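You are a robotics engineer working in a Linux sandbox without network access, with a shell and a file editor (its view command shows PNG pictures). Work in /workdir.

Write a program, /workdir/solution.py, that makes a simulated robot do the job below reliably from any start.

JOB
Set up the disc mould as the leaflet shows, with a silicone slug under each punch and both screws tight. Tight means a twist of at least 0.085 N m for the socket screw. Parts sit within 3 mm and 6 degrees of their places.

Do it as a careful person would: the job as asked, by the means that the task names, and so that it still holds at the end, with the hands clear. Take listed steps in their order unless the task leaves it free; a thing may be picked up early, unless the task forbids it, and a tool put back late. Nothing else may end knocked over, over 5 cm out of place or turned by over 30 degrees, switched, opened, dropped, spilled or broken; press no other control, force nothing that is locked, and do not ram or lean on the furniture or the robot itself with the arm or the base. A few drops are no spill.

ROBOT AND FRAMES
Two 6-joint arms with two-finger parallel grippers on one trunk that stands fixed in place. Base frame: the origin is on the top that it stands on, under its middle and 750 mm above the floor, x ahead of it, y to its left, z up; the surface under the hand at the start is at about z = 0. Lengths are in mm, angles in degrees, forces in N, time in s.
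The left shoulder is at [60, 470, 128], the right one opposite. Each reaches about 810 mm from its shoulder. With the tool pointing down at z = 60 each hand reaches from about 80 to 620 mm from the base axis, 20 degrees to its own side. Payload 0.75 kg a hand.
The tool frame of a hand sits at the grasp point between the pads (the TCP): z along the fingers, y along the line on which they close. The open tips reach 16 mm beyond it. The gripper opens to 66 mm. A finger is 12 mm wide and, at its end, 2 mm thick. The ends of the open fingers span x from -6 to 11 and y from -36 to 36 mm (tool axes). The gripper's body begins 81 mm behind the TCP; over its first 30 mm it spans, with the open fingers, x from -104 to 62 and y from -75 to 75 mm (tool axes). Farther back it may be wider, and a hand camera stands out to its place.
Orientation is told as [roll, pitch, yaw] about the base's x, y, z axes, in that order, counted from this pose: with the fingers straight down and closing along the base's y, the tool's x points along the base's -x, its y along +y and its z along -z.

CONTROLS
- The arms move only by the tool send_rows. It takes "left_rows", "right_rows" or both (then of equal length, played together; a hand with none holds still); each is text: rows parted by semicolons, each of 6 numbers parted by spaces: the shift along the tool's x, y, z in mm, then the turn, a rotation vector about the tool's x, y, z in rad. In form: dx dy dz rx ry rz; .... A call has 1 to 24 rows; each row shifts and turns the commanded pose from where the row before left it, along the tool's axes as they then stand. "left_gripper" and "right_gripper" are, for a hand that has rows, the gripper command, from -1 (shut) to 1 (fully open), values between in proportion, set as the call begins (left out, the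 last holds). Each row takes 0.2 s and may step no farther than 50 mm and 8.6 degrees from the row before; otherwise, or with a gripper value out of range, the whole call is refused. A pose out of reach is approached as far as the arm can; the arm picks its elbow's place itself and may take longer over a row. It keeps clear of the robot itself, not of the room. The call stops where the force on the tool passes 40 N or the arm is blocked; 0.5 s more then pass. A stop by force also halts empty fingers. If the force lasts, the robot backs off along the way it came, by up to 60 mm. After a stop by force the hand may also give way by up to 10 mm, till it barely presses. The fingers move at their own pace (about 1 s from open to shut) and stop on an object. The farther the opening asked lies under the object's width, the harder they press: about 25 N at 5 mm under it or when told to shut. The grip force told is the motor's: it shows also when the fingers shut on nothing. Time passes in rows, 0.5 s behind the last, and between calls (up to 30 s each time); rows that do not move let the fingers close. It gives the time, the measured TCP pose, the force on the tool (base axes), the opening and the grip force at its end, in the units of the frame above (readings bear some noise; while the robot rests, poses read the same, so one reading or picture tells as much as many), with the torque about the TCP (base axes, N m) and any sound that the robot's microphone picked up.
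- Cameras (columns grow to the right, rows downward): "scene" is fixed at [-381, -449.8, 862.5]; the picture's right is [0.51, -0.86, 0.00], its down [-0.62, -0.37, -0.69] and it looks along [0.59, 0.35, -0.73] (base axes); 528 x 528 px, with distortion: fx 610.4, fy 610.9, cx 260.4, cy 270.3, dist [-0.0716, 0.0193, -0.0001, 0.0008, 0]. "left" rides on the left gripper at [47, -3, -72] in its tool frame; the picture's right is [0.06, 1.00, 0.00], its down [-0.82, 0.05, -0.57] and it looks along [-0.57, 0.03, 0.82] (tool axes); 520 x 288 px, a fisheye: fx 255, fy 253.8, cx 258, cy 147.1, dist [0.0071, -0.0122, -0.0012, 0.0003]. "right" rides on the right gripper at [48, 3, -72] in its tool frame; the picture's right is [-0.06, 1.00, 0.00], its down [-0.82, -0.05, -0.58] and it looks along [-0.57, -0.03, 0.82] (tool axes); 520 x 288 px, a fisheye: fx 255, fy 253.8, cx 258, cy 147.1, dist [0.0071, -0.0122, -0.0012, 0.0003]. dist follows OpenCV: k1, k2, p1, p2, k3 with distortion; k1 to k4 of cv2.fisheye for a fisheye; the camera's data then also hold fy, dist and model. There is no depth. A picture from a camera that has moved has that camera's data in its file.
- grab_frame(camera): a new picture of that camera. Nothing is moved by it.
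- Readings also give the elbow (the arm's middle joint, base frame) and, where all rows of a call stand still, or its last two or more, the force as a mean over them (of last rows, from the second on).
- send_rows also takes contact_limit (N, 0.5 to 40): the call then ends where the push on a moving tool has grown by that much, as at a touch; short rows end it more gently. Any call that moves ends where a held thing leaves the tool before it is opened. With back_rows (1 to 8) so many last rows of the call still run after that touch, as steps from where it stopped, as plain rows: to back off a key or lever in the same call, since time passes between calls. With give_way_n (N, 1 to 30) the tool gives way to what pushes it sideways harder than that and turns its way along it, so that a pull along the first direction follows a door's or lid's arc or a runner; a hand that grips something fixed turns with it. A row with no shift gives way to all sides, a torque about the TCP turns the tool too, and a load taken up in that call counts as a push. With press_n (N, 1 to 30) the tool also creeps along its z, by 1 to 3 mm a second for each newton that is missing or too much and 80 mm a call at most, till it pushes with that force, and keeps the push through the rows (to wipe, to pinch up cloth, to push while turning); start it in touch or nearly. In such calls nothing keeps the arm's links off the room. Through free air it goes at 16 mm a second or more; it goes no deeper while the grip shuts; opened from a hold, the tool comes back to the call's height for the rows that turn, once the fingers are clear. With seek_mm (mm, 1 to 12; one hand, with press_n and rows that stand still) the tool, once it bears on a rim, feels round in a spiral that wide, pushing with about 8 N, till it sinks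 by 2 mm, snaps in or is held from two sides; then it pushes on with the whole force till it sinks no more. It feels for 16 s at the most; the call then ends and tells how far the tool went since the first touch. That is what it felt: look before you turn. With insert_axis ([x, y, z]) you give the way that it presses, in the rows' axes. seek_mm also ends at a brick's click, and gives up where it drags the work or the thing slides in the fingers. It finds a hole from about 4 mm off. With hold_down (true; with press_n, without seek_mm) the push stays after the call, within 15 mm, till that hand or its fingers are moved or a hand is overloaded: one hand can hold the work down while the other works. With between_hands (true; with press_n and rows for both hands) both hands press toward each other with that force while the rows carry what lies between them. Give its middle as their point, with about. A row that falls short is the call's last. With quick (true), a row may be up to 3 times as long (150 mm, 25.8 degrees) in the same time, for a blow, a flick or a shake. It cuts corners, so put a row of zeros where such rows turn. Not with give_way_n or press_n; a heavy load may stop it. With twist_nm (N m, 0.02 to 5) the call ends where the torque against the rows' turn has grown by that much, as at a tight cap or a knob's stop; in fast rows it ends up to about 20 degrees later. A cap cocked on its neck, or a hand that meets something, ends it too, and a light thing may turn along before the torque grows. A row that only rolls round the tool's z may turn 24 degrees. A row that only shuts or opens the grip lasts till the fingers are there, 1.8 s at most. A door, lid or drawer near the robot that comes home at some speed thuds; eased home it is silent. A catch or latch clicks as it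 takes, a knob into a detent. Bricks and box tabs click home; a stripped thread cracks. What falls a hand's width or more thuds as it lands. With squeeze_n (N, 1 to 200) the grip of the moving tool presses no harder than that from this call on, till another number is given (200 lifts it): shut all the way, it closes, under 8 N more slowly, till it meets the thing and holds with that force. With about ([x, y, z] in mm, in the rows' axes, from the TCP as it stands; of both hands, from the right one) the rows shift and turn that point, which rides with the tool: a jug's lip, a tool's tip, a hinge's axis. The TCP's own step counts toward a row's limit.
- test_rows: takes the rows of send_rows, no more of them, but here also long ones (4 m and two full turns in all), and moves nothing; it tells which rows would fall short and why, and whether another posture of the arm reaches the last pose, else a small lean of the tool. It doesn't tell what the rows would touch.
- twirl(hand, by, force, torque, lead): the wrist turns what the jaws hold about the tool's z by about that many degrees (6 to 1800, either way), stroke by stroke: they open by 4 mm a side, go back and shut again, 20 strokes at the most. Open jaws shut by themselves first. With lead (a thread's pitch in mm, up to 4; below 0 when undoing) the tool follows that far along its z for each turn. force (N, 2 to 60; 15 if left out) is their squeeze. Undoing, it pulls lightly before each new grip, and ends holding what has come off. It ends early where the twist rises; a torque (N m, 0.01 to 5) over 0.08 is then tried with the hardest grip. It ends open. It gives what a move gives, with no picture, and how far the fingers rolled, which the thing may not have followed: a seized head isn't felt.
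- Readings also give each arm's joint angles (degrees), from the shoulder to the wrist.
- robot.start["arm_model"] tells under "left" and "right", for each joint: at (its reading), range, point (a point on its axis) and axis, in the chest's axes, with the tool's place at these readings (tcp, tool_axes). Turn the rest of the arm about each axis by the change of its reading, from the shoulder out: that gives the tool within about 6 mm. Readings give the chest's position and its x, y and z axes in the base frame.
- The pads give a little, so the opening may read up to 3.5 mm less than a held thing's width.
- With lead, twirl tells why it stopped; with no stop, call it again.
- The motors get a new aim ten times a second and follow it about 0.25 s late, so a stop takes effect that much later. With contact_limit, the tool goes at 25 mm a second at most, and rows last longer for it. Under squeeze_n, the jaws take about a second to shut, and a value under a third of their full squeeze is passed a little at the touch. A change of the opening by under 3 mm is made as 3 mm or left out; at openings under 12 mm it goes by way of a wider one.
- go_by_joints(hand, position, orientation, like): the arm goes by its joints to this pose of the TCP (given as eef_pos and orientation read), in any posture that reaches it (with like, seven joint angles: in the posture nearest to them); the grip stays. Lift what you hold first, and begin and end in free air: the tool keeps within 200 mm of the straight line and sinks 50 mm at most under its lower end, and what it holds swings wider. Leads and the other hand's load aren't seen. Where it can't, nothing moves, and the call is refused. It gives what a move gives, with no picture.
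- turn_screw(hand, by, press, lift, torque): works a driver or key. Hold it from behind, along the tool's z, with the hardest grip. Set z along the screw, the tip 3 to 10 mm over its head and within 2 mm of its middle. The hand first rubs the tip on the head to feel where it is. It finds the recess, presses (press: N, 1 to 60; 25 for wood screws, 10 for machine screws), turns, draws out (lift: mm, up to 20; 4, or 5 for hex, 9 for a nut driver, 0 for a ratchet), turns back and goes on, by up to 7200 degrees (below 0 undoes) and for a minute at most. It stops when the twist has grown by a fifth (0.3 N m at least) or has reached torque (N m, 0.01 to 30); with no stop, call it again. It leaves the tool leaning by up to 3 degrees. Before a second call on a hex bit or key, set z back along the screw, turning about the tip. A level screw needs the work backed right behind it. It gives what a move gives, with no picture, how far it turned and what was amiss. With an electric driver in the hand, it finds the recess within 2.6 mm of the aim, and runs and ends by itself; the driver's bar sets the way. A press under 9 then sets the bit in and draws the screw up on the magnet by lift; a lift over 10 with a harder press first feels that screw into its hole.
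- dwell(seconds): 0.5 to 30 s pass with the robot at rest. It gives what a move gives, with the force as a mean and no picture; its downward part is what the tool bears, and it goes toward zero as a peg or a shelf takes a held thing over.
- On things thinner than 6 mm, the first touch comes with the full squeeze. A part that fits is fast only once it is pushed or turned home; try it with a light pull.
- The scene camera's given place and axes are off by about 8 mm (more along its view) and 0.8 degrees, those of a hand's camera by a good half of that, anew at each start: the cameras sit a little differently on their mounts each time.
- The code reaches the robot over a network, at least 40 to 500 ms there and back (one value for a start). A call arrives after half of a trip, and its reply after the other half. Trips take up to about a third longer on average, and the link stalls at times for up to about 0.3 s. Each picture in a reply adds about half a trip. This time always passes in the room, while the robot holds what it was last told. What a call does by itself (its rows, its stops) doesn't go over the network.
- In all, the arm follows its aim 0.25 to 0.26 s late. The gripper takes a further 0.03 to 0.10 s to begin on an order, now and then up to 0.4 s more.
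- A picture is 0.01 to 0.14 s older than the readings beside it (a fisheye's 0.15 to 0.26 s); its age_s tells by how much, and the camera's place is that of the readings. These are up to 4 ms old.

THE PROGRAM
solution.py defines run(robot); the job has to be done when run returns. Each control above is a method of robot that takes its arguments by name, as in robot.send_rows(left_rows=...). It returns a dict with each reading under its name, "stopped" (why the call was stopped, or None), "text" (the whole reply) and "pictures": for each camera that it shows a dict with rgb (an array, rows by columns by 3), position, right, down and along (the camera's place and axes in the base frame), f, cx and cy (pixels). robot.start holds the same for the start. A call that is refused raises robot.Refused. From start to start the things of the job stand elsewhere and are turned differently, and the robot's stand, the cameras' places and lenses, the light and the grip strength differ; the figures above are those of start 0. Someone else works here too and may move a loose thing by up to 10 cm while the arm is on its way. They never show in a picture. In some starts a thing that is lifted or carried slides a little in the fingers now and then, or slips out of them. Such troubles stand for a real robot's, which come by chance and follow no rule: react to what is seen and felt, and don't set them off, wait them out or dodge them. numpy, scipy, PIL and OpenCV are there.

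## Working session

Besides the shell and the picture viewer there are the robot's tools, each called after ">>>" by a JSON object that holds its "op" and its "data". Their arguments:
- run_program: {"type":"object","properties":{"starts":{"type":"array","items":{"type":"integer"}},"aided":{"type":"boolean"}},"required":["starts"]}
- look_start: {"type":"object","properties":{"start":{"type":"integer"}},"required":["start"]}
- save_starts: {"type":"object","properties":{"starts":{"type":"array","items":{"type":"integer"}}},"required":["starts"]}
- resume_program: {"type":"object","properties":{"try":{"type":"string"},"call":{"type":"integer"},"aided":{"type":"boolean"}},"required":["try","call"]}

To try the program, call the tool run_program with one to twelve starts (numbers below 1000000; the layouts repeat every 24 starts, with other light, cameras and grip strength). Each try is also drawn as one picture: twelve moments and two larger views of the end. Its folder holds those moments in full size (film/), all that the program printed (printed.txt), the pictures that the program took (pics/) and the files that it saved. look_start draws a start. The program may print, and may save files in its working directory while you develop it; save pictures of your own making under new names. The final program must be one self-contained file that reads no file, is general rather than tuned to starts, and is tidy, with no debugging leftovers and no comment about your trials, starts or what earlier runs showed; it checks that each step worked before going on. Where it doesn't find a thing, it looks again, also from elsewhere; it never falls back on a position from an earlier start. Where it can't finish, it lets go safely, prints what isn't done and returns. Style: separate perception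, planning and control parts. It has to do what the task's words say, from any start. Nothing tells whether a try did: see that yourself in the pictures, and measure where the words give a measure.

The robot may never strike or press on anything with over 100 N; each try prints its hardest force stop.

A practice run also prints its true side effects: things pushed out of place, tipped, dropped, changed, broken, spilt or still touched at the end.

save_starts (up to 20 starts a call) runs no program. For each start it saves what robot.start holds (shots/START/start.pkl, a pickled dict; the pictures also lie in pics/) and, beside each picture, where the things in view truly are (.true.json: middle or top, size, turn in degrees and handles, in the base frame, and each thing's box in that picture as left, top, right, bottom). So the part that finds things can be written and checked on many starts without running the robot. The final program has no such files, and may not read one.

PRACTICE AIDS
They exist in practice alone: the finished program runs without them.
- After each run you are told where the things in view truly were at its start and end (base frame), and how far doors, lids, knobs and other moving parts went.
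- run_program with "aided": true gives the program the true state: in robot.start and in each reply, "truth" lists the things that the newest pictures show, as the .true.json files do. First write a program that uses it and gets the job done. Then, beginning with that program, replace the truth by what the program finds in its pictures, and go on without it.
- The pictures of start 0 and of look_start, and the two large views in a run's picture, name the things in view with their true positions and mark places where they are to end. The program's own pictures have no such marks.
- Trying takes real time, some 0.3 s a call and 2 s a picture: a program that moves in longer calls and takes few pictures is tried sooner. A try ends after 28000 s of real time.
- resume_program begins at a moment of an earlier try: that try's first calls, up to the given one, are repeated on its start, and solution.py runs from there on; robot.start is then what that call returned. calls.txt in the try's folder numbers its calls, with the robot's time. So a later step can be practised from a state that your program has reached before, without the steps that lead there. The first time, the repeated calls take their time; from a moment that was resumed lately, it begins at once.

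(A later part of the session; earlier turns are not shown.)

```bash
cd /workdir; for s in 125 126 127 128 129 130 132 134; do echo "#### $s"; grep -n -E "FORCED|^END|END |TROUBLE" runs/049_start$s/notes.txt | cut -c1-170 | head -40; done
```

```text
#### 125
44: 134 FORCED DROP seat insert [216.48 -55.64  54.81]
45: 137 TROUBLE Trouble DROP seat 
58: 152 TROUBLE Trouble the insert is not home 
163: 348 FORCED DROP lift screw [ 289.06 -161.52   62.7 ]
164: 351 TROUBLE Trouble DROP lift 
236: 456 FORCED DROP seat slug [213.59 -65.26  83.81]
237: 459 TROUBLE Trouble DROP seat 
249: 474 TROUBLE Trouble the slug is not home 
318: 826 TROUBLE Absent no slug is in sight 
330: 840 TROUBLE Trouble the slug is not home 
336: 866 TROUBLE Trouble the right arm finds no free way 
342: 892 TROUBLE Trouble the right arm finds no free way 
348: 918 TROUBLE Trouble the right arm finds no free way 
354: 944 TROUBLE Trouble the right arm finds no free way 
360: 970 TROUBLE Trouble the right arm finds no free way 
366: 996 TROUBLE Trouble the right arm finds no free way 
372:1022 TROUBLE Trouble the right arm finds no free way 
373:1022 END the right arm finds no free way
483:1185 FORCED DROP lift pillar [ 299.38 -301.02   58.56]
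484:1188 TROUBLE Trouble DROP lift 
508:1225 TROUBLE Askew this grasp of the pillar does not suit its seat 
588:1395 FORCED DROP lift thermometer [ 303.36 -358.05   53.17]
589:1398 TROUBLE Trouble DROP lift 
604:1421 TROUBLE Absent the thermometer is not where it was 
622:1456 TROUBLE Askew this grasp of the thermometer does not suit its seat 
629:1476 TROUBLE Absent the thermometer is not where it was 
639:1508 TROUBLE Askew this grasp of the thermometer does not suit its seat 
#### 126
66: 176 FORCED DROP seat insert [135.47   6.28  53.55]
67: 179 TROUBLE Trouble DROP seat 
79: 194 TROUBLE Trouble the insert is not home 
87: 233 TROUBLE Trouble the fingers do not get to the insert 
93: 256 TROUBLE Trouble the fingers do not get to the insert 
101: 276 TROUBLE Askew this grasp of the insert does not suit its seat 
134: 343 TROUBLE Trouble the left arm was stopped in row 7 (left hand): the held thing left the tool; the commanded pose is now the measured one 
145: 377 FORCED DROP seat retainer plate [200.9  -15.4   77.11]
146: 380 TROUBLE Trouble DROP seat 
158: 395 TROUBLE Trouble the retainer plate is not home 
163: 415 TROUBLE Cornered no grasp suits the retainer plate 
198: 503 FORCED DROP lift screw [ 332.11 -193.4    51.89]
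199: 506 TROUBLE Trouble DROP lift 
227: 553 TROUBLE Absent the screw is not where it was 
282: 660 TROUBLE Absent the screw is not where it was 
387: 836 TROUBLE Absent no screw is in sight 
399: 850 TROUBLE Trouble the screw is not home 
456: 978 TROUBLE Absent no screw is in sight 
468: 992 TROUBLE Trouble the screw is not home 
497:1018 TROUBLE Trouble the right arm finds no free way 
526:1044 TROUBLE Trouble the right arm finds no free way 
601:1179 TROUBLE Absent no screw is in sight 
613:1193 TROUBLE Trouble the screw is not home 
614:1193 END the screw is not home
645:1248 TROUBLE Askew this grasp of the slug does not suit its seat 
683:1309 TROUBLE Askew this grasp of the slug does not suit its seat 
693:1340 FORCED DROP seat slug [188.42 -89.42  81.07]
694:1343 TROUBLE Trouble DROP seat 
706:1358 TROUBLE Trouble the slug is not home 
716:1391 TROUBLE Askew this grasp of the slug does not suit its seat 
726:1417 TROUBLE Askew this grasp of the slug does not suit its seat 
856:1596 FORCED DROP seat punch [160.41 -75.76  72.92]
857:1599 TROUBLE Trouble DROP seat 
871:1627 TROUBLE Trouble the punch is not home 
927:1696 FORCED DROP lift pillar [ 332.53 -285.4    55.51]
928:1699 TROUBLE Trouble DROP lift 
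981:1784 TROUBLE Trouble the pillar has turned in the fingers 
1054:1924 FORCED DROP lift thermometer [ 332.55 -391.26   39.41]
1055:1927 TROUBLE Trouble DROP lift 
1073:1961 TROUBLE Askew this grasp of the thermometer does not suit its seat 
#### 127
59: 150 FORCED DROP seat insert [151.56 -70.58  57.98]
60: 153 TROUBLE Trouble DROP seat 
72: 168 TROUBLE Trouble the insert is not home 
117: 385 TROUBLE Askew the insert lies askew in the hand 
131: 411 TROUBLE Trouble the insert is not home 
151: 518 TROUBLE Askew this grasp of the insert does not suit its seat 
154: 523 TROUBLE Trouble the left arm was stopped in row 7 (left hand): the force on the tool passed its limit at 47 N (the readings are from after the stop); the command
158: 526 TROUBLE Askew this grasp of the insert does not suit its seat 
161: 530 TROUBLE Trouble the left arm was stopped in row 5 (left hand): the force on the tool passed its limit at 40 N (the readings are from after the stop); the command
165: 533 TROUBLE Askew this grasp of the insert does not suit its seat 
166: 533 END this grasp of the insert does not suit its seat
#### 128
18:  86 TROUBLE Absent the insert is not where it was 
28: 120 FORCED DROP seat insert [164.91  12.91  55.95]
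29: 123 TROUBLE Trouble DROP seat 
41: 138 TROUBLE Trouble the insert is not home 
339: 538 FORCED DROP lift screw [ 301.16 -223.81   47.81]
340: 541 TROUBLE Trouble DROP lift 
366: 577 TROUBLE Askew this grasp of the screw does not suit its seat 
374: 612 TROUBLE Trouble the fingers do not get to the screw 
431: 704 FORCED DROP seat slug [157.32  40.    79.28]
432: 707 TROUBLE Trouble DROP seat 
444: 722 TROUBLE Trouble the slug is not home 
495: 804 TROUBLE Trouble the slug is not home 
697:1168 TROUBLE Askew the slug does not go in 
713:1201 TROUBLE Absent the fingers have missed the slug 
786:1311 FORCED DROP seat punch [162.66  36.19  81.82]
787:1314 TROUBLE Trouble DROP seat 
799:1329 TROUBLE Trouble the punch is not home 
1008:1623 TROUBLE Askew the punch does not go in 
1022:1647 TROUBLE Trouble the punch is not home 
1076:1724 TROUBLE Trouble the punch is not home 
1128:1790 TROUBLE Trouble the punch is not home 
1164:1840 TROUBLE Trouble the punch is not home 
1201:1886 TROUBLE Trouble the punch is not home 
1238:1937 TROUBLE Trouble the punch is not home 
1239:1937 END the punch is not home
1299:2050 FORCED DROP seat pillar [176.81 -65.66  72.07]
1300:2053 TROUBLE Trouble DROP seat 
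1312:2068 TROUBLE Trouble the pillar is not home 
1375:2215 FORCED DROP lift thermometer [ 295.64 -380.92   47.26]
1376:2218 TROUBLE Trouble DROP lift 
1421:2292 TROUBLE Trouble the thermometer is not home 
#### 129
82: 180 FORCED DROP seat insert [170.95  -8.44  56.85]
83: 183 TROUBLE Trouble DROP seat 
95: 198 TROUBLE Trouble the insert is not home 
104: 233 TROUBLE Trouble the left arm was stopped in row 7 (left hand): the held thing left the tool; the commanded pose is now the measured one 
138: 310 TROUBLE Trouble the left arm was stopped in row 4 (left hand): the held thing left the tool; the commanded pose is now the measured one 
150: 325 TROUBLE Trouble the retainer plate is not home 
187: 407 FORCED DROP seat screw [203.21 -19.66  66.46]
188: 410 TROUBLE Trouble DROP seat 
200: 425 TROUBLE Trouble the screw is not home 
359: 803 TROUBLE Absent no screw is in sight 
371: 818 TROUBLE Trouble the screw is not home 
462: 971 TROUBLE Absent no screw is in sight 
474: 985 TROUBLE Trouble the screw is not home 
549:1139 TROUBLE Absent no screw is in sight 
561:1153 TROUBLE Trouble the screw is not home 
648:1307 TROUBLE Absent no screw is in sight 
660:1321 TROUBLE Trouble the screw is not home 
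741:1474 TROUBLE Absent no screw is in sight 
742:1474 END no screw is in sight
775:1528 FORCED DROP seat slug [166.95 -66.61  79.62]
776:1531 TROUBLE Trouble DROP seat 
793:1561 TROUBLE Askew this grasp of the slug does not suit its seat 
828:1626 FORCED DROP seat punch [182.25 -42.82  73.65]
829:1629 TROUBLE Trouble DROP seat 
841:1644 TROUBLE Trouble the punch is not home 
928:1773 TROUBLE Askew this grasp of the punch does not suit its seat 
938:1801 TROUBLE Askew this grasp of the punch does not suit its seat 
947:1828 TROUBLE Trouble the right arm was stopped in row 7 (right hand): the held thing left the tool; the commanded pose is now the measured one 
957:1860 TROUBLE Askew this grasp of the punch does not suit its seat 
967:1889 TROUBLE Askew this grasp of the punch does not suit its seat 
977:1916 TROUBLE Askew this grasp of the punch does not suit its seat 
987:1944 TROUBLE Askew this grasp of the punch does not suit its seat 
997:1969 TROUBLE Askew this grasp of the punch does not suit its seat 
1007:1995 TROUBLE Askew this grasp of the punch does not suit its seat 
1008:1995 END this grasp of the punch does not suit its seat
1017:2024 FORCED DROP lift pillar [ 278.34 -333.57   56.52]
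1018:2027 TROUBLE Trouble DROP lift 
1123:2253 FORCED DROP lift thermometer [ 280.84 -439.3    61.95]
1124:2256 TROUBLE Trouble DROP lift 
1142:2288 TROUBLE Askew this grasp of the thermometer does not suit its seat 
#### 130
18:  87 TROUBLE Absent the insert is not where it was 
28: 120 FORCED DROP seat insert [157.22 -34.4   53.6 ]
29: 123 TROUBLE Trouble DROP seat 
43: 138 TROUBLE Trouble the insert is not home 
177: 388 FORCED DROP lift screw [ 282.62 -270.91   54.67]
178: 391 TROUBLE Trouble DROP lift 
357: 593 TROUBLE Askew the screw does not go in 
371: 618 TROUBLE Trouble the screw is not home 
379: 637 TROUBLE Askew this grasp of the screw does not suit its seat 
566: 858 TROUBLE Askew the screw does not go in 
580: 885 TROUBLE Trouble the screw is not home 
695:1067 FORCED DROP seat slug [172.02 -21.3   74.51]
696:1070 TROUBLE Trouble DROP seat 
708:1085 TROUBLE Trouble the slug is not home 
718:1119 TROUBLE Askew the slug lies askew in the hand 
726:1137 TROUBLE Absent the slug is not where it was 
765:1204 TROUBLE Askew this grasp of the slug does not suit its seat 
775:1231 TROUBLE Askew this grasp of the slug does not suit its seat 
811:1296 FORCED DROP seat punch [167.2   11.64  76.9 ]
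812:1299 TROUBLE Trouble DROP seat 
824:1314 TROUBLE Trouble the punch is not home 
882:1424 TROUBLE Trouble the fingers do not get to the punch 
890:1442 TROUBLE Askew this grasp of the punch does not suit its seat 
900:1469 TROUBLE Askew this grasp of the punch does not suit its seat 
934:1528 FORCED DROP lift pillar [ 276.92 -318.38   47.45]
935:1531 TROUBLE Trouble DROP lift 
975:1619 TROUBLE Trouble the fingers do not get to the pillar 
981:1643 TROUBLE Trouble the fingers do not get to the pillar 
987:1659 TROUBLE Trouble the right arm was stopped in row 1 (right hand): the force on the tool passed its limit at 40 N (the readings are from after the stop); the comma
993:1683 TROUBLE Trouble the fingers do not get to the pillar 
999:1706 TROUBLE Trouble the fingers do not get to the pillar 
1005:1718 TROUBLE Trouble the right arm was stopped in row 1 (right hand): the force on the tool passed its limit at 40 N (the readings are from after the stop); the comm
1011:1741 TROUBLE Trouble the fingers do not get to the pillar 
1019:1760 TROUBLE Askew this grasp of the pillar does not suit its seat 
1067:1839 TROUBLE Trouble the pillar is not home 
1068:1839 END the pillar is not home
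1104:1932 FORCED DROP seat thermometer [ 168.87 -120.65   55.58]
1105:1935 TROUBLE Trouble DROP seat 
1119:1950 TROUBLE Trouble the thermometer is not home 
1126:1972 TROUBLE Absent the thermometer is not where it was 
#### 132
21:  98 FORCED DROP seat insert [129.33 -55.69  51.9 ]
22: 101 TROUBLE Trouble DROP seat 
34: 116 TROUBLE Trouble the insert is not home 
63: 175 TROUBLE Trouble the left arm finds no free way 
92: 219 TROUBLE Trouble the left arm finds no free way 
126: 279 FORCED DROP seat retainer plate [188.97 -34.39  82.99]
127: 282 TROUBLE Trouble DROP seat 
139: 297 TROUBLE Trouble the retainer plate is not home 
150: 343 TROUBLE Askew this grasp of the retainer plate does not suit its seat 
184: 418 FORCED DROP seat screw [142.14  46.37  72.81]
185: 421 TROUBLE Trouble DROP seat 
197: 436 TROUBLE Trouble the screw is not home 
347: 798 TROUBLE Absent no screw is in sight 
359: 813 TROUBLE Trouble the screw is not home 
410: 928 TROUBLE Absent no screw is in sight 
422: 942 TROUBLE Trouble the screw is not home 
503:1097 TROUBLE Absent no screw is in sight 
515:1111 TROUBLE Trouble the screw is not home 
602:1265 TROUBLE Absent no screw is in sight 
614:1280 TROUBLE Trouble the screw is not home 
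655:1379 TROUBLE Absent no screw is in sight 
656:1379 END no screw is in sight
759:1510 TROUBLE Askew this grasp of the slug does not suit its seat 
769:1541 FORCED DROP seat slug [142.22 -63.67  77.64]
770:1544 TROUBLE Trouble DROP seat 
782:1559 TROUBLE Trouble the slug is not home 
815:1626 FORCED DROP seat punch [120.83 -18.78  78.77]
816:1629 TROUBLE Trouble DROP seat 
828:1644 TROUBLE Trouble the punch is not home 
885:1738 TROUBLE Askew this grasp of the punch does not suit its seat 
920:1802 FORCED DROP lift pillar [ 273.34 -144.09   44.39]
921:1805 TROUBLE Trouble DROP lift 
996:1937 TROUBLE Trouble the pillar is not home 
1141:2172 TROUBLE Trouble the pillar is not home 
1208:2277 TROUBLE Absent the fingers have missed the pillar 
1256:2364 TROUBLE Trouble the pillar is not home 
1321:2486 TROUBLE Askew this grasp of the pillar does not suit its seat 
1359:2570 FORCED DROP seat press plate [192.21 -32.51 112.9 ]
1360:2573 TROUBLE Trouble DROP seat 
1373:2588 TROUBLE Trouble the press plate is not home 
#### 134
44: 139 TROUBLE Trouble the left arm was stopped in row 6 (left hand): the held thing left the tool; the commanded pose is now the measured one 
76: 213 FORCED DROP seat insert [169.5   33.91  57.45]
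77: 216 TROUBLE Trouble DROP seat 
89: 231 TROUBLE Trouble the insert is not home 
123: 305 FORCED DROP seat retainer plate [226.71  15.28  77.18]
124: 308 TROUBLE Trouble DROP seat 
136: 323 TROUBLE Trouble the retainer plate is not home 
145: 364 TROUBLE Trouble the left arm was stopped in row 7 (left hand): the held thing left the tool; the commanded pose is now the measured one 
153: 404 TROUBLE Trouble the fingers do not get to the retainer plate 
159: 428 TROUBLE Trouble the fingers do not get to the retainer plate 
165: 451 TROUBLE Trouble the fingers do not get to the retainer plate 
200: 519 FORCED DROP lift screw [ 287.54 -124.79   55.18]
201: 522 TROUBLE Trouble DROP lift 
334: 745 TROUBLE Askew this grasp of the slug does not suit its seat 
344: 774 FORCED DROP seat slug [177.11 -50.03  80.08]
345: 777 TROUBLE Trouble DROP seat 
357: 792 TROUBLE Trouble the slug is not home 
437: 916 FORCED DROP seat punch [165.65 -19.29  77.4 ]
438: 919 TROUBLE Trouble DROP seat 
450: 934 TROUBLE Trouble the punch is not home 
528:1050 TROUBLE Askew this grasp of the punch does not suit its seat 
538:1076 TROUBLE Askew this grasp of the punch does not suit its seat 
548:1106 TROUBLE Askew this grasp of the punch does not suit its seat 
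558:1133 TROUBLE Askew this grasp of the punch does not suit its seat 
568:1159 TROUBLE Askew this grasp of the punch does not suit its seat 
578:1185 TROUBLE Askew this grasp of the punch does not suit its seat 
588:1210 TROUBLE Askew this grasp of the punch does not suit its seat 
598:1236 TROUBLE Askew this grasp of the punch does not suit its seat 
608:1262 TROUBLE Askew this grasp of the punch does not suit its seat 
609:1262 END this grasp of the punch does not suit its seat
646:1337 FORCED DROP seat pillar [177.06 -82.3   70.1 ]
647:1340 TROUBLE Trouble DROP seat 
659:1355 TROUBLE Trouble the pillar is not home 
668:1377 TROUBLE Absent the pillar is not where it was 
678:1410 TROUBLE Askew this grasp of the pillar does not suit its seat 
737:1556 FORCED DROP seat thermometer [ 200.84 -123.26   55.88]
738:1559 TROUBLE Trouble DROP seat 
751:1574 TROUBLE Trouble the thermometer is not home 
```

```bash
cd /workdir; sed -n 905,1008p runs/049_start129/notes.txt | grep -v "group\|target\|peck" | cut -c1-220; echo; sed -n 505,570p runs/049_start134/notes.txt | cut -c1-220
```

```text
1745   held 0.65 0.70 [-0.03  0.2  -0.28  0.26  0.64  0.09] slid 0.66 [ 0.54 -0.21 -0.58 -0.82 -1.43 -0.5 ] 23.8 
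1746      gap 9.8 miss 2.3 down 3.0 lag -inf [-0.77  0.18  5.68] 3.2
1747      gap 5.7 miss 1.2 down 3.0 lag -1.5 [-1.07 -0.95  0.95] -0.2
1748      gap 1.0 miss 1.5 down 0.0 lag -0.1 [-0.7  -1.09  0.56] -0.7
1749      gap 0.6 miss 1.3 down 0.0 lag -0.9 [-0.47 -0.26 -0.56] -0.2
1750      gap -0.6 miss 0.5 down 1.7 lag 0.7 [ 0.33  0.   -0.67] 1.9
1751      gap -0.7 miss 0.4 down 1.7 lag 1.1 [ 0.18  0.15 -1.96] 0.4
1752      gap -2.0 miss 0.5 down 1.7 lag 0.3 [ 0.16  0.27 -4.55] 1.7
1756      sunk 4.9 lag 4.2 8.6
1756   sunk to 40.1
1760   judge 0.92 1.00 [-0.07  0.28  1.66 -0.19 -0.03 -0.  ]
1760 == set in the punch at (24.0, 0.0) 
1760  take punch right 176 15 23.9 41.9 look [220.23 -96.14  26.7 ] 180
1764   spare punch 0.74 1.00 [-0.37  0.4  -0.17 -0.09 -0.11 -0.  ]
1766   spare punch 0.68 1.00 [-0.38  0.01 -0.17 -0.22 -0.02 -0.  ]
1771   shut 23.8 33.2 [-0.26  0.35 -0.55]
1773   held 0.60 0.78 [-0.29  0.11  0.11  0.08 -0.37 -0.01] slid 0.59 [-0.51  0.18  0.47 -0.08 -0.36 -0.09] 23.8 
1773 TROUBLE Askew this grasp of the punch does not suit its seat 
1773 == set in the punch at (24.0, 0.0) recover
1775  put down [ 240.  -140.    26.7] 180 176
1783      sunk 2.0 lag 1.7 11.4
1786 == set in the punch at (24.0, 0.0) 
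1786  take punch right 176 300 23.9 41.9 look [ 240.46 -139.18   26.7 ] 180
1790   spare punch 0.57 1.00 [ 0.36  0.13 -0.15 -0.14 -0.11 -0.  ]
1792   spare punch 0.64 1.00 [-0.22 -0.55 -0.17  0.01 -0.02 -0.  ]
1799   shut 23.8 33.1 [ 1.04  1.17 -0.78]
1801   held 0.62 0.75 [-0.53  0.06  0.08 -0.15 -0.06 -0.  ] slid 0.66 [-1.93 -0.02  3.81 -0.06  5.15 -0.03] 23.8 
1801 TROUBLE Askew this grasp of the punch does not suit its seat 
1801 == set in the punch at (24.0, 0.0) recover
1803  put down [ 240.  -140.    26.7] 180 176
1811      sunk 2.3 lag 2.7 13.7
1814 == set in the punch at (24.0, 0.0) 
1814  take punch right 176 300 23.9 41.9 look [ 240.66 -138.83   26.7 ] 180
1818   spare punch 0.66 1.00 [ 0.    0.04 -0.14 -0.1  -0.13 -0.  ]
1820   spare punch 0.61 1.00 [ 0.11 -0.17 -0.11 -0.07 -0.06 -0.  ]
1827   shut 23.8 32.7 [-0.55  0.66 -1.29]
1828 TROUBLE Trouble the right arm was stopped in row 7 (right hand): the held thing left the tool; the commanded pose is now the measured one 
1828 == set in the punch at (24.0, 0.0) recover
1831 == set in the punch at (24.0, 0.0) 
1847 astray ['0.73 4.0 145']
1847 near punch [ 240. -138.   40.] 4 (array([ 238.05, -139.19,   13.35]), 180)
1847  take punch right 176 300 23.9 41.9 look [ 238.05 -139.19   26.7 ] 180
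1851   spare punch 0.62 1.00 [-0.25  0.02 -0.14 -0.1  -0.17 -0.  ]
1853   spare punch 0.65 1.00 [-0.03 -0.17 -0.08 -0.05 -0.07 -0.  ]
1858   shut 23.4 33.8 [ 1.    0.25 -0.85]
1860   held 0.64 0.72 [-0.46  0.08 -0.1  -0.04 -0.23  0.  ] slid 0.64 [-0.48  0.11 -0.11 -0.11 -0.29  0.01] 23.4 
1860 TROUBLE Askew this grasp of the punch does not suit its seat 
1860 == set in the punch at (24.0, 0.0) recover
1862  put down [ 240.  -140.    26.7] 180 176
1870      sunk 2.9 lag 3.3 11.2
1873 == set in the punch at (24.0, 0.0) 
1873  take punch right 176 300 23.9 41.9 look [ 239.22 -138.81   26.7 ] 180
1877   spare punch 0.65 1.00 [ 0.22 -0.15 -0.09 -0.13 -0.11 -0.  ]
1879   spare punch 0.64 1.00 [ 0.1  -0.21 -0.14  0.06 -0.07 -0.  ]
1887   shut 23.4 33.3 [ 0.33  1.31 -0.57]
1889   held 0.64 0.71 [-0.22  0.07 -0.01 -0.   -0.02  0.01] slid 0.65 [-1.69 -0.07  3.72  0.24  5.28 -0.  ] 23.4 
1889 TROUBLE Askew this grasp of the punch does not suit its seat 
1889 == set in the punch at (24.0, 0.0) recover
1891  put down [ 240.  -140.    26.7] 180 176
1900      sunk 2.5 lag 5.4 13.6
1903 == set in the punch at (24.0, 0.0) 
1903  take punch right 176 300 23.9 41.9 look [ 241.18 -138.85   26.7 ] 180
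1907   spare punch 0.65 1.00 [ 0.86  0.19 -0.05 -0.03  0.01 -0.  ]
1909   spare punch 0.62 1.00 [ 0.06  0.14 -0.07 -0.05 -0.01 -0.  ]
1914   shut 23.4 33.1 [ 0.01  0.06 -0.65]
1916   held 0.65 0.74 [-0.27  0.05  0.05  0.02 -1.11 -0.  ] slid 0.65 [-0.35  0.07  0.16 -0.06 -1.15 -0.02] 23.4 
1916 TROUBLE Askew this grasp of the punch does not suit its seat 
1916 == set in the punch at (24.0, 0.0) recover
1918  put down [ 240.  -140.    26.7] 180 175
1926      sunk 2.6 lag 2.3 12.7
1929 == set in the punch at (24.0, 0.0) 
1929  take punch right 176 300 23.9 41.9 look [ 239.45 -138.95   26.7 ] 180
1933   spare punch 0.63 1.00 [ 0.34  0.18 -0.14 -0.14 -0.14 -0.  ]
1935   spare punch 0.62 1.00 [ 0.06  0.   -0.09  0.   -0.03 -0.  ]
1942   shut 23.4 32.7 [0.41 2.38 0.49]
1944   held 0.62 0.71 [-0.47  0.05 -0.02  0.08 -0.17  0.03] slid 0.65 [-2.19  0.    4.33 -0.19  5.45 -0.03] 23.4 
1944 TROUBLE Askew this grasp of the punch does not suit its seat 
1944 == set in the punch at (24.0, 0.0) recover
1946  put down [ 240.  -140.    26.7] 180 176
1954      sunk 2.6 lag 2.6 11.8
1957 == set in the punch at (24.0, 0.0) 
1957  take punch right 176 300 23.9 41.9 look [ 239.77 -138.32   26.7 ] 180
1961   spare punch 0.69 1.00 [ 0.28 -0.37 -0.1  -0.14 -0.12 -0.  ]
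1963   spare punch 0.63 1.00 [-0.11 -0.17 -0.07 -0.03 -0.05 -0.  ]
1967   shut 23.4 33.3 [-0.16 -0.09 -0.35]
1969   held 0.63 0.75 [-0.19  0.06 -0.   -0.01 -0.73 -0.01] slid 0.63 [-0.16  0.08 -0.11 -0.04 -0.85 -0.03] 23.4 
1969 TROUBLE Askew this grasp of the punch does not suit its seat 
1969 == set in the punch at (24.0, 0.0) recover
1971  put down [ 240.  -140.    26.7] 180 175
1980      sunk 2.5 lag 4.5 14.0
1983 == set in the punch at (24.0, 0.0) 
1983  take punch right 176 300 23.9 41.9 look [ 239.56 -138.65   26.7 ] 180
1987   spare punch 0.64 1.00 [ 0.11 -0.14 -0.15 -0.1  -0.15 -0.  ]
1989   spare punch 0.64 1.00 [-0.1  -0.21 -0.08 -0.04 -0.02 -0.  ]
1993   shut 23.4 32.7 [ 0.87  0.66 -0.75]
1995   held 0.61 0.73 [-0.36  0.08 -0.04  0.05 -0.36  0.02] slid 0.62 [-1.91 -0.24  3.89  0.21  5.12 -0.07] 23.4 
1995 TROUBLE Askew this grasp of the punch does not suit its seat 
1995 END this grasp of the punch does not suit its seat

1016      gap -1.5 miss 0.2 down 1.7 lag 3.3 [ 0.46  1.04 -1.64] 4.1
1021   held 0.69 0.70 [ 0.26  0.04 -0.45  0.24 -2.2  -0.06] slid 0.61 [-4.74  0.42  5.12 -3.45 16.5   1.  ] 24.1 
1021   group bolster 0.85 0.36 [-0.58  0.89  0.29  0.72 -0.2   0.  ]
1021   target 0.74 0.28 [-0.14 -0.02  0.01]
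1021   peck [-0.85  0.85] [ 0.33  0.29  7.04 -0.16 -0.25 -0.12]
1022      gap 7.0 miss 1.8 down 3.0 lag -inf [1.3  0.07 6.53] 1.8
1023      gap 6.5 miss 1.4 down 3.0 lag -inf [0.   0.07 5.23] 2.2
1024      gap 5.2 miss 0.7 down 2.7 lag -0.0 [0.01 0.08 2.53] 2.4
1025      gap 2.5 miss 0.3 down 1.7 lag -0.9 [-0.69 -1.27 -0.07] 1.7
1026      gap -0.1 miss 1.5 down 0.0 lag -1.2 [-0.49 -0.87 -0.27] 2.1
1027      gap -0.3 miss 1.0 down 1.7 lag 0.5 [-0.39 -0.77 -0.27] 5.6
1028      gap -0.3 miss 0.8 down 1.7 lag 0.5 [ 2.04 -0.23 -2.08] 3.0
1029      gap -2.1 miss 2.1 down 0.0 lag -1.6 [ 1.9  -1.15 -4.28] 1.6
1033      sunk 5.8 lag 2.8 10.8
1033   sunk to 41.0
1037   group bolster 0.77 0.52 [ 0.3   0.02  0.02  0.6  -0.47 -0.46]
1037   judge 0.81 0.89 [-0.26 -0.15  0.34 -0.17 -0.39 -0.  ]
1037 == set in the punch at (24.0, 0.0) 
1037  take punch right 176 345 23.9 41.9 look [120.55 -56.67  26.7 ] 180
1041   spare punch 0.80 1.00 [ 0.11 -0.05 -0.   -0.11 -0.03  0.  ]
1043   spare punch 0.74 1.00 [ 0.05  0.57 -0.05 -0.05 -0.04 -0.  ]
1048   shut 23.8 28.1 [-0.29 -0.55 -0.07]
1050   held 0.64 0.79 [ 0.23  0.01 -0.08 -0.05 -0.31 -0.01] slid 0.70 [-0.73 -0.18  3.09 -0.74  4.35 -0.03] 23.8 
1050 TROUBLE Askew this grasp of the punch does not suit its seat 
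1050 == set in the punch at (24.0, 0.0) recover
1052  put down [ 100.  -100.    26.7] 180 176
1060      sunk 3.0 lag 2.5 13.5
1063 == set in the punch at (24.0, 0.0) 
1063  take punch right 176 270 23.9 41.9 look [ 99.68 -98.6   26.7 ] 180
1067   spare punch 0.71 1.00 [ 0.15  0.55 -0.09  0.16 -0.01 -0.  ]
1069   spare punch 0.69 1.00 [ 0.02 -0.09 -0.04  0.09 -0.01  0.  ]
1074   shut 23.8 28.0 [ 0.23 -0.24 -0.17]
1076   held 0.71 0.79 [ 0.34 -0.02 -0.53  0.12 -0.19  0.02] slid 0.73 [ 0.53 -0.02 -1.01  0.12 -0.38  0.03] 23.8 
1076 TROUBLE Askew this grasp of the punch does not suit its seat 
1076 == set in the punch at (24.0, 0.0) recover
1078  put down [ 100.  -100.    26.7] 180 176
1086      sunk 3.2 lag 2.1 16.1
1089 == set in the punch at (24.0, 0.0) 
1089  take punch right 176 270 23.9 41.9 look [100.67 -99.01  26.7 ] 180
1093   spare punch 0.77 1.00 [0.02 0.46 0.   0.06 0.02 0.  ]
1095   spare punch 0.72 1.00 [ 0.12  0.04 -0.    0.06 -0.03  0.  ]
1104   shut 23.8 27.8 [ 0.49 -1.33 -0.27]
1106   held 0.74 0.78 [ 0.37 -0.02 -0.43 -0.02 -0.38  0.  ] slid 0.75 [ 0.53 -0.03 -0.82  0.04 -0.55  0.04] 23.8 
1106 TROUBLE Askew this grasp of the punch does not suit its seat 
1106 == set in the punch at (24.0, 0.0) recover
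1108  put down [ 100.  -100.    26.7] 180 176
1115      sunk 3.6 lag 2.9 10.8
1118 == set in the punch at (24.0, 0.0) 
1118  take punch right 176 270 23.9 41.9 look [ 99.87 -98.22  26.7 ] 180
1122   spare punch 0.73 1.00 [ 0.01  0.62 -0.08  0.13 -0.05 -0.  ]
1124   spare punch 0.58 1.00 [ 0.16  0.31 -0.05  0.32 -0.14  0.  ]
1131   shut 23.8 28.2 [ 0.31 -0.89 -0.06]
1133   held 0.71 0.78 [ 0.4   0.02 -0.48  0.12 -0.5   0.01] slid 0.73 [ 0.63  0.01 -1.06  0.19 -0.75  0.03] 23.8 
1133 TROUBLE Askew this grasp of the punch does not suit its seat 
1133 == set in the punch at (24.0, 0.0) recover
1135  put down [ 100.  -100.    26.7] 180 176
1143      sunk 3.2 lag 3.6 11.8
1146 == set in the punch at (24.0, 0.0) 
1146  take punch right 176 270 23.9 41.9 look [100.42 -98.13  26.7 ] 180
1150   spare punch 0.70 1.00 [-0.    0.18 -0.09  0.09 -0.02 -0.  ]
1152   spare punch 0.67 1.00 [-0.06  0.16 -0.03  0.13 -0.09  0.  ]
1157   shut 23.8 27.5 [-0.17  0.08  0.23]
1159   held 0.73 0.78 [ 0.33  0.04 -0.68 -0.04 -0.18 -0.01] slid 0.76 [ 0.55  0.06 -1.26 -0.05 -0.43 -0.02] 23.8 
1159 TROUBLE Askew this grasp of the punch does not suit its seat 
1159 == set in the punch at (24.0, 0.0) recover
1161  put down [ 100.  -100.    26.7] 180 176
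```

```bash
cd /workdir; cat src/34_grasp.py
```

```text
# ======================================================================================================
# Planning: grasps, strokes and views
# ======================================================================================================

@dataclass(frozen=True)
class Handling:
    """How a kind of part is taken. A lean is the fingers' angle against the part's axis, in degrees."""
    side: str              # the hand that is tried first
    grip: float            # how high over the part's foot the pads hold it
    depth: float           # how far the fingertips reach past that
    leans: tuple           # the least and the greatest lean with which it can be set in
    best_lean: float = 0.0
    slack: float = 8.0     # how much wider than the part the fingers open to let go


HANDLING = {
    INSERT: Handling("left", 29.0, 5.0, (-24, 24)),
    RETAINER: Handling("left", 7.5, 4.0, (-24, 24)),
    PRESS_PLATE: Handling("left", 7.5, 4.0, (-24, 24)),
    SCREW: Handling("right", 22.5, 4.0, (-48, 32), slack=16.0),
    SLUG: Handling("right", 8.5, 2.0, (-8, 8)),
    PUNCH: Handling("right", 20.0, 5.0, (-24, 32), best_lean=8.0),
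    PILLAR: Handling("right", 58.0, 5.0, (-48, 32)),
    THERMOMETER: Handling("right", 41.0, 6.0, (-48, 32), best_lean=16.0),
}
WIDEST_OPENING, LOOKING_OPENING, OPENING_ROOMS = 66.0, 26.0, (18.0, 9.0)
HOVER, LIFT, STAND_OFF = 26.0, 42.0, 55.0
MOST_LEAN, ASLANT, MOST_OFF_MIDDLE = 52.5, 48.0, 40.0
SCREW_HOME, SCREW_PITCH, SCREW_GRIP, TURNING_OPENING = 20.0, 1.0, 22.8, 20.0


@dataclass(frozen=True)
class Seat:
    """A part's place in the bolster's frame, with the heights of its foot at the hole's rim and at home."""
    shape: object
    place: tuple
    rim: float
    home: float
    fall: float = 0.0   # how far above home the fingers have to let go

    def at(self, height):
        return flat_pose(*self.place, 0, height)

    def opens_in(self, member):
        """Whether the hole's rim lies in the top of this member of the mould."""
        rim = carry(inv(member.pose), [(*self.place, self.rim)])
        return abs(rim[0, 2] - member.shape.height) < 1 and member.shape.distance(rim)[0] < 1


def sides_for(shape):
    return sorted(SIDES, key=lambda side: side != HANDLING[shape].side)


@dataclass(frozen=True, eq=False)
class Grip:
    """The tool's pose on a part, in the part's frame, and the part's width between the fingers.

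    The fingertips may stay short of that pose by the spare depth.
    """
    lean: float
    tool: np.ndarray
    width: float
    spare_depth: float

    def held(self, shape):
        return Held(shape, inv(self.tool), self.width)

    def off_middle(self, shift):
        return replace(self, tool=shifted(self.tool, (shift, 0, 0)))


def grip_on(shape, lean, height=None):
    """The grip across a part: at its usual height, or at its thickest if the fingers come from its side."""
    if height is None:
        height = HANDLING[shape].grip if abs(lean) < 60 else np.mean(max(shape.steps)[1:])
    if isinstance(shape, Block):
        width = shape.width
    else:
        width = 2 * max(radius for radius, low, high in shape.steps if low <= height <= high)
    depth = max(HANDLING[shape].depth, 4.0 * (abs(lean) > 20))
    return Grip(lean, tool_at(UP * height, 0, lean) @ pose(UP * depth - PINCH), width, depth - 0.5)


def makeshift_grips(shape):
    """Yields costs and grips that serve only to lift a lying part away from a wall.

    They take it across at other places, or by its two ends. If they come askew, it turns straight between the pads.
    """
    if isinstance(shape, Block):
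        for lean, shift in itertools.product((0, -20, 20, -40, 40), (-20, 20, -MOST_OFF_MIDDLE, MOST_OFF_MIDDLE)):
            yield abs(lean) / 12, grip_on(shape, lean).off_middle(shift)
        return
    grips = [grip_on(shape, side * lean, height) for side in (-1, 1) for lean in range(45, 136, 15)
             for height in (4, shape.height / 2, shape.height - 4)]
    if shape.height < WIDEST_OPENING - 12:
        grips += [Grip(90, tool_at(UP * shape.height / 2, 0, 90) @ flat_pose(0, 0, roll) @ pose((shift, 0, 3) - PINCH),
                       shape.height, 4.5) for roll in (-90, 90) for shift in (-3, 0, 3)]
    for askew, grip in itertools.product((0, -20, 20), grips):
        if not askew or abs(grip.lean) == 90:
            yield abs(askew) / 4, replace(grip, tool=grip.tool @ pose(PINCH) @ flat_pose(0, 0, askew) @ pose(-PINCH))


def lean_of(tool_part):
    return np.degrees(np.arctan2(-tool_part[0, 2], -tool_part[2, 2]))


def overhang(shape, tool_part):
    """How far a part reaches up between the fingers."""
    return PINCH[2] - carry(tool_part, shape.skin())[:, 2].min()


def lies(tilt):
    return 45 < tilt < 135


def spins_of(shape, tilt=0.0):
    """The turns about its own axis at which a part that rests at this tilt can be gripped."""
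    if isinstance(shape, Block):
        return 0, 180
    return [half + aside for half in (0, 180) for aside in (0, -12, 12, -24, 24)] if lies(tilt) else range(0, 360, 15)


def tilts_of(shape):
    """The tilts at which a part can be put down, the most upright first."""
    return shape.rests if shape in RACKED else (0, *shape.rests)


@dataclass(frozen=True)
class Grasp:
    part: Thing
    side: str
    grip: Grip
    spin: float
    opening: float

    def frame(self, part_pose):
        """The part's pose, turned about its axis so that the grip applies."""
        return part_pose @ flat_pose(0, 0, self.spin)

    def tool(self, part_pose):
        """The tool's pose, raised where the fingertips would meet the bench."""
        tool = self.frame(part_pose) @ self.grip.tool
        lowest = carry(tool, np.vstack(Fingers(self.opening).both([Fingers.TIP_NEAR, Fingers.TIP_FAR])))[:, 2].min()
        return shifted(tool, UP * max(min(part_pose[2, 3], 0) + 0.6 - lowest, 0))

    def shallowness(self, part_pose):
        """What it costs that the bench keeps the fingertips from closing around the part's middle."""
        _, aside, lost = carry(inv(self.tool(part_pose)) @ self.frame(part_pose) @ self.grip.tool, PINCH) - PINCH
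        return np.inf if lost > self.grip.spare_depth else 4 * abs(aside) + lost ** 2

    def is_blind(self, bench):
        """Whether the part lies behind something for the camera of the hand that comes for it."""
        part_pose = bench.pose_of(self.part)
        eye = (drawn_back(self.tool(part_pose), 15) @ bench.calibration.mount(self.side))[:3, 3]
        points = carry(part_pose, axis_of(self.part.shape))
        return lies(tilt_of(part_pose)) and hidden_by(bench.things(without=self.part), points, eye).mean() > 0.5

    def resembles(self, other):
        return (norm(self.part.place - other.part.place) < 10 and self.side == other.side
                and self.grip.width == other.grip.width and abs(self.grip.lean - other.grip.lean) < 10
                and abs(wrap(self.spin - other.spin)) < 35)


def raised(tool, rises):
    return [shifted(tool, UP * rise) for rise in rises]


def drawn_back(tool, distance):
    return tool @ pose(-UP * distance)


def strain(space, tools):
    """How ill a tool pose, and the ones near it that follow, suit the arm; infinite where they will not do."""
    if 180 - tilt_of(tools[0]) > MOST_LEAN or space.arm.margin(space.arm.joints(tools[0])) < 0:
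        return np.inf
    postures, gaps = space.postures(tools)
    if gaps.min() < 0.5 or np.abs(postures - postures[0]).max() > 60:
        return np.inf
    _, _, elbow, forearm, pitch, roll = postures[0]
    return (20 / (gaps.min() + 1) + (forearm / 25) ** 2 + abs(roll) / 70 + (max(50 - elbow, 0) / 12) ** 2
            + (max(40 - pitch, 0) / 12) ** 2 + 4 / (1 + min(space.arm.margin(joints) for joints in postures)))


def plan_seating(bench, side, seat, tool_part, width, short=0.0):
    """The strain and the spin of the easiest way to hold a part, which has this pose in the hand, into its seat.

    The part may stay short of its full depth by so much.
    """
    handling, off_middle = HANDLING[seat.shape], norm(carry(inv(tool_part), PINCH)[:2])
    if not handling.leans[0] - 6 < lean_of(tool_part) < handling.leans[1] + 6 or off_middle > 16:
        return np.inf, None
    space = Space(side, bench.things(), min(width + handling.slack, WIDEST_OPENING))
    depth, goal = seat.rim - seat.home - seat.fall, bench.mould.pose @ seat.at(seat.home + seat.fall)
    rises = short, depth + 8, depth + HOVER
    return min((strain(space, raised(goal @ flat_pose(0, 0, spin) @ inv(tool_part), rises)), spin)
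               for spin in spins_of(seat.shape))


def free_spots(bench, arm, shape):
    """Places on the bench that have room for a part and suit the arm, the best first."""
    spots = np.array([(x, y, 8.0) for x in range(40, 341, 20) for y in range(-360, 361, 20) if np.hypot(x, y) > 140])
    room = np.min([thing.shape.distance(carry(inv(thing.pose), spots))
                   for thing in (*bench.things(), *bench.keys, *MAST)], axis=0)
    costs = (3 * np.maximum(np.abs(norm((arm.shoulder - spots)[:, :2], axis=1) - 345) - 35, 0)
             + 0.1 * norm(spots - bench.mould.place, axis=1)
             - 3 * np.minimum(room, shape.height / 2 + 50 + 50 * isinstance(shape, Block)))
    return spots[np.argsort(costs)[:60:4]]


def rests_at(bench, side, held, spot, tilt):
    """The strains and the poses with which a held part can be put down at a spot, the easiest first."""
    obstacles, opening = bench.things() + bench.keys, min(held.width + HANDLING[held.shape].slack, WIDEST_OPENING)
    empty, loaded = Space(side, obstacles, opening), Space(side, obstacles, opening, held)
    options = []
    for yaw, spin in itertools.product(range(0, 360, 15), (0, 180) if lies(tilt) else [0]):
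        rest = resting(held.shape, spot, yaw, tilt) @ flat_pose(0, 0, spin)
        cost = strain(empty, [rest @ inv(held.pose)])
        if np.isfinite(cost):
            options.append((cost + strain(loaded, raised(rest @ inv(held.pose), (8, HOVER + 8))), rest))
    return sorted((option for option in options if np.isfinite(option[0])), key=first_of)


class Route:
    """Plans how a part gets to its seat: by one grasp if that will do, else by being put down better in between.

    The goal of a grasp is the seat, or the tilt at which the part is to be put down, or just to get it clear.
    """

    SEAT, CLEAR = "seat", "clear"
    FAILURE = 30.0   # what it costs that a like grasp has failed

    def __init__(self, bench, seat, failed=()):
        self.bench, self.seat, self.shape, self.failed = bench, seat, seat.shape, failed
        self.handling = HANDLING[seat.shape]
        self.goals = (self.SEAT, *tilts_of(seat.shape))
        self.known_costs = {}

    def seating_costs(self, side):
        least, greatest = self.handling.leans
        for lean in range(least, greatest + 1, 8):
            grip = grip_on(self.shape, lean)
            yield (abs(lean - self.handling.best_lean) / 6
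                   + plan_seating(self.bench, side, self.seat, inv(grip.tool), grip.width)[0]), grip

    def resting_costs(self, side, tilt):
        spots = free_spots(self.bench, Arm(side), self.shape)[:2]
        for lean in range(-176, 177, 8):
            if abs(abs(lean) - tilt) < (MOST_LEAN - 4 if self.shape.rests else 41):
                grip = grip_on(self.shape, lean)
                costs = [cost for spot in spots
                         for cost, _ in rests_at(self.bench, side, grip.held(self.shape), spot, tilt)]
                yield abs(abs(lean) - tilt) / 12 + min(costs, default=np.inf) / 2, grip

    def grip_costs(self, side, goal):
        """How ill the grips suit a goal, the best first."""
        if goal == self.CLEAR:
            return makeshift_grips(self.shape)
        if (side, goal) not in self.known_costs:
            costs = self.seating_costs(side) if goal == self.SEAT else self.resting_costs(side, goal)
            self.known_costs[side, goal] = sorted(costs, key=first_of)
        return self.known_costs[side, goal]

    def easiest_grasp(self, parts, side, goal, obstacles, room, limit):
        best = (limit, None)
        for (cost, grip), part in itertools.product(self.grip_costs(side, goal), parts):
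            if cost >= best[0]:
                break
            part_pose, opening = self.bench.pose_of(part), min(grip.width + room, WIDEST_OPENING)
            back = overhang(self.shape, inv(grip.tool)) + HOVER
            space = Space(side, self.bench.things(without=part) + obstacles, opening)
            for spin in spins_of(self.shape, tilt_of(part_pose)):
                grasp = Grasp(part, side, grip, spin, opening)
                tool = grasp.tool(part_pose)
                way = raised(tool, (0, LIFT / 2, LIFT)) + [drawn_back(tool, 12), drawn_back(tool, back)]
                total = (cost + grasp.shallowness(part_pose) + self.FAILURE * sum(map(grasp.resembles, self.failed))
                         + strain(space, way))
                if total < best[0]:
                    best = min(best, (total + 12 * grasp.is_blind(self.bench), grasp), key=first_of)
        return best

    def best_grasp(self, parts, goals, obstacles, room, limit=np.inf):
        """The strain and the grasp for the first of these goals that can be reached with a strain under the limit."""
        for goal, side in itertools.product(goals, sides_for(self.shape)):
            cost, grasp = self.easiest_grasp(parts, side, goal, obstacles, room, limit)
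            if grasp:
                return cost, grasp
        return np.inf, None

    def grasp(self, parts):
        """The best grasp on any of these parts.

        If it can, it is none that keeps failing, keeps off the hex key, is no makeshift and has room at the fingers.
        A loose part is rather given up for cornered than tried in the same way without end.
        """
        limits = 2 * self.FAILURE, 3.5 * self.FAILURE if parts[0] in self.bench.loose else np.inf
        for limit, obstacles, goals, room in itertools.product(limits, (self.bench.keys, []),
                                                               (self.goals, [self.CLEAR]), OPENING_ROOMS):
            _, grasp = self.best_grasp(parts, goals, obstacles, room, limit)
            if grasp:
                return grasp
        raise Cornered(f"no grasp suits the {self.shape.name}")

    def rest(self, side, held):
        """A pose in which to put down the held part: as upright as may be, and so that the next grasp gets further.

        A slender part that the arm cannot lay flat is set down aslant, and tips over from there.
        """
        for rank, tilt in enumerate(tilts_of(self.shape) + (ASLANT,) * (self.shape in RACKED)):
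            further, any_rest = self.goals[:rank + 1], None
            for spot in free_spots(self.bench, Arm(side), self.shape):
                rests = rests_at(self.bench, side, held, spot, tilt)
                options = [(cost / 2 + self.best_grasp([Thing(self.shape, on_bench(self.shape, rest))], further,
                                                       self.bench.keys, OPENING_ROOMS[0])[0], rest)
                           for cost, rest in (rests if lies(tilt) or isinstance(self.shape, Block) else rests[:1])]
                cost, rest = min(options, key=first_of, default=(np.inf, None))
                if np.isfinite(cost):
                    return rest
                any_rest = rest if any_rest is None else any_rest
            if any_rest is not None:
                return any_rest
        raise Trouble(f"there is no place to put the {self.shape.name} down")


def plan_handover(bench, side, held):
    """How a plate that is held upside down is offered to the other hand, which takes it from its far face.

    Returns the offering tool's pose, the plate's pose in that tool's frame, and the other hand's grip.
    """
    shape, giving, best = held.shape, Space(side, bench.things(), held.width, held), (np.inf, None)
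    for x, z, dip, spin in itertools.product((200, 240, 280), range(250, 451, 40), (50, 65, 80), (0, 180)):
        offer = tool_at((x, 0, z), 90 * giving.arm.sign, dip) @ pose(-PINCH)
        tool_plate = held.pose @ pose(UP * shape.height, turn((np.pi, 0, 0))) @ flat_pose(0, 0, spin)
        taking = Space(OTHER_SIDE[side], [*bench.things(), Thing(shape, offer @ tool_plate)], WIDEST_OPENING)
        postures, room = giving.postures([offer])
        for lean, shift in itertools.product(range(-36, 37, 18), carry(inv(tool_plate), PINCH)[0] + (-28, 28)):
            grip = grip_on(shape, lean).off_middle(shift)
            more, gaps = taking.postures([drawn_back(offer @ tool_plate @ grip.tool, back) for back in (0, STAND_OFF)])
            if room.min() > 25 and gaps.min() > 3 and abs(shift) < MOST_OFF_MIDDLE:
                cost = z / 50 + abs(lean - 10) / 40 + 40 / min(map(giving.arm.margin, [*postures, *more]))
                best = min(best, (cost, (offer, tool_plate, grip)), key=first_of)
    if best[1] is None:
        raise Askew(f"the {shape.name} cannot be handed over as it is held")
    return best[1]


def shoves_at(part):
    """Yields level lines that meet a lying part at an end or a side, and squarely.

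    Each is told by the fingertips' first and last point, and by the point to which the part gets ahead of them.
    """
    shape, yaw = part.shape, yaw_at(part.shape, part.pose, 90)
    if isinstance(shape, Block):
        radius, lengths = shape.height / 2, (40, 80, 120)
        meetings = [((-sign * shape.length / 2, y, radius), 90 - 90 * sign, 0.8 * shape.length)
                    for sign in (-1, 1) for y in (-15, 0, 15)]
        meetings += [((x, sign * shape.width / 2, radius), way, shape.width)
                     for sign in (-1, 1) for way in (-90, 90) for x in (-60, 0, 60)]
    else:
        radius, lengths = shape.radius, (25, 50)
        meetings = [(UP * height, way, 0) for height in (3, shape.height / 2, shape.height - 3) for way in (-90, 90)]
        meetings += [(UP * 3, 0, 0), (UP * (shape.height - 3), 180, 0)]
    for point, way, ahead in meetings:
        point = carry(part.pose, point)
        for slant, aside, length in itertools.product((0, -12, 12, -25, 25), (0, -3, 3), lengths):
            frame = flat_pose(*point[:2], yaw + way + slant, max(point[2] - radius, 0) + 2.5)
            yield carry(frame, [(along, aside, 0) for along in (-radius - 9, length, length + ahead)])


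def plan_shove(bench, part, random):
    """The arm, and its first and last pose, with which the shut fingertips push a part toward open ground.

    A plate that stands on edge is best met high up, where it topples. Chance has a part in the choice, so that a
    shove which has not helped is not made over and over.
    """
    things, room = [*bench.things(without=part), *bench.keys, *MAST], 60 if isinstance(part.shape, Block) else 40
    lines = [(random.uniform(0, 8) - first[2] / 5 - min(gaps_to(things, [front])[0], room), (first, last))
             for first, last, front in shoves_at(part) if gaps_to(things, np.linspace(first, front, 20)).min() > 4.5]
    best = (np.inf, None)
    for (cost, ends), side in itertools.product(sorted(lines, key=first_of), SIDES):
        if cost + 8 > best[0]:
            break
        around, free = Space(side, [*things, part], 0), Space(side, things, 0)
        for heading, lean in itertools.product(range(0, 360, 20), (0, -20, 20, -35, 35)):
            tools = [tool_at(point, heading, lean) @ pose(-PINCH) for point in np.linspace(*ends, 5)]
            total = cost + strain(around, [drawn_back(tools[0], back) for back in (0, 15, LIFT)]) / 2
            if total < best[0]:
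                total += strain(free, tools + raised(tools[-1], (15, LIFT))) / 2
                best = min(best, (total, (side, tools[0], tools[-1])), key=first_of)
    if best[1] is None:
        raise Trouble(f"there is no room to get at the {part.shape.name}")
    return best[1]


def turning_pose(foot, heading):
    """The tool's pose with the fingertips around the head of a screw whose foot is here."""
    return tool_at(foot + UP * SCREW_GRIP, heading) @ pose(-PINCH)


def plan_strokes(obstacles, foot):
    """The arm, and the first and the last heading, of the longest clockwise stroke around a screw."""
    options = []
    for side in SIDES:
        space = Space(side, obstacles, TURNING_OPENING)
        reach = (foot - space.arm.shoulder)[:2]
        headings = np.degrees(np.arctan2(reach[1], reach[0])) + np.arange(-150.0, 151.0, 10.0)
        postures, low = space.postures([turning_pose(foot + 3 * UP, heading) for heading in headings])
        _, high = space.postures([turning_pose(foot + HOVER * UP, heading) for heading in headings])
        for free, run in itertools.groupby(range(len(headings)), lambda k: low[k] > 3.0 and high[k] > 8):
            run = list(run)
            if free and len(run) > 8:
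                spare = max(1, (len(run) - 25) // 2)
                first, last = headings[run[-1 - spare]], headings[run[spare]]
                options.append((first - last - 8 * max(60 - postures[0][2], 0) - norm(reach) / 10, side, first, last))
    if not options:
        raise Trouble("there is no room to turn the screw")
    return max(options)[1:]


PARK = np.array([35.0, -8.0, 100.0, 0.0, 112.0, 0.0])
NEAR_VIEW, FAR_VIEW = np.array([0, -8, 105, 0, 112, 0.0]), np.array([0, 6, 83, 0, 103, 0.0])
SURVEY = {"left": [NEAR_VIEW + WAIST * waist for waist in (35, 62, 87, 112)]
          + [FAR_VIEW + WAIST * waist for waist in (96, 81, 66, 51)],
          "right": [NEAR_VIEW + WAIST * waist for waist in (10, 35, 65, 95)]
          + [FAR_VIEW + WAIST * waist for waist in (90, 74, 58, 42)]}


def bearing_to(arm, place):
    return np.degrees(np.arctan2(place[1] - arm.shoulder[1], place[0] - arm.shoulder[0]))


def views_of(arm, place):
    """Yields, for one side after another, tool poses that show a place on the bench from near by."""
    for aside in (0, -55, 50, -110, 100, 25, -25):
        heading = bearing_to(arm, place) + aside * arm.sign
        ahead = flat_pose(0, 0, heading)[:3, 0]
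        tools = [tool_at(place * (1, 1, 0) - back * ahead + height * UP, heading, lean)
                 for back, height, lean in ((45, 125, 0), (15, 125, -12), (75, 120, 16), (-15, 135, -24), (40, 175, 0))]
        yield [tool for tool in tools if norm((tool[:3, 3] - arm.shoulder)[:2]) > 120]


def views_over(arm, point):
    """Tool poses that show a point of the mould from close by: from above, and from both sides."""
    return [tool_at(point + UP * 42, bearing_to(arm, point) + aside, lean) @ pose((0, shift, 0) - PINCH)
            for aside, lean, shift in ((0, -6, 0), (0, 0, 48), (0, 0, -48), (70, -4, 0))]
```

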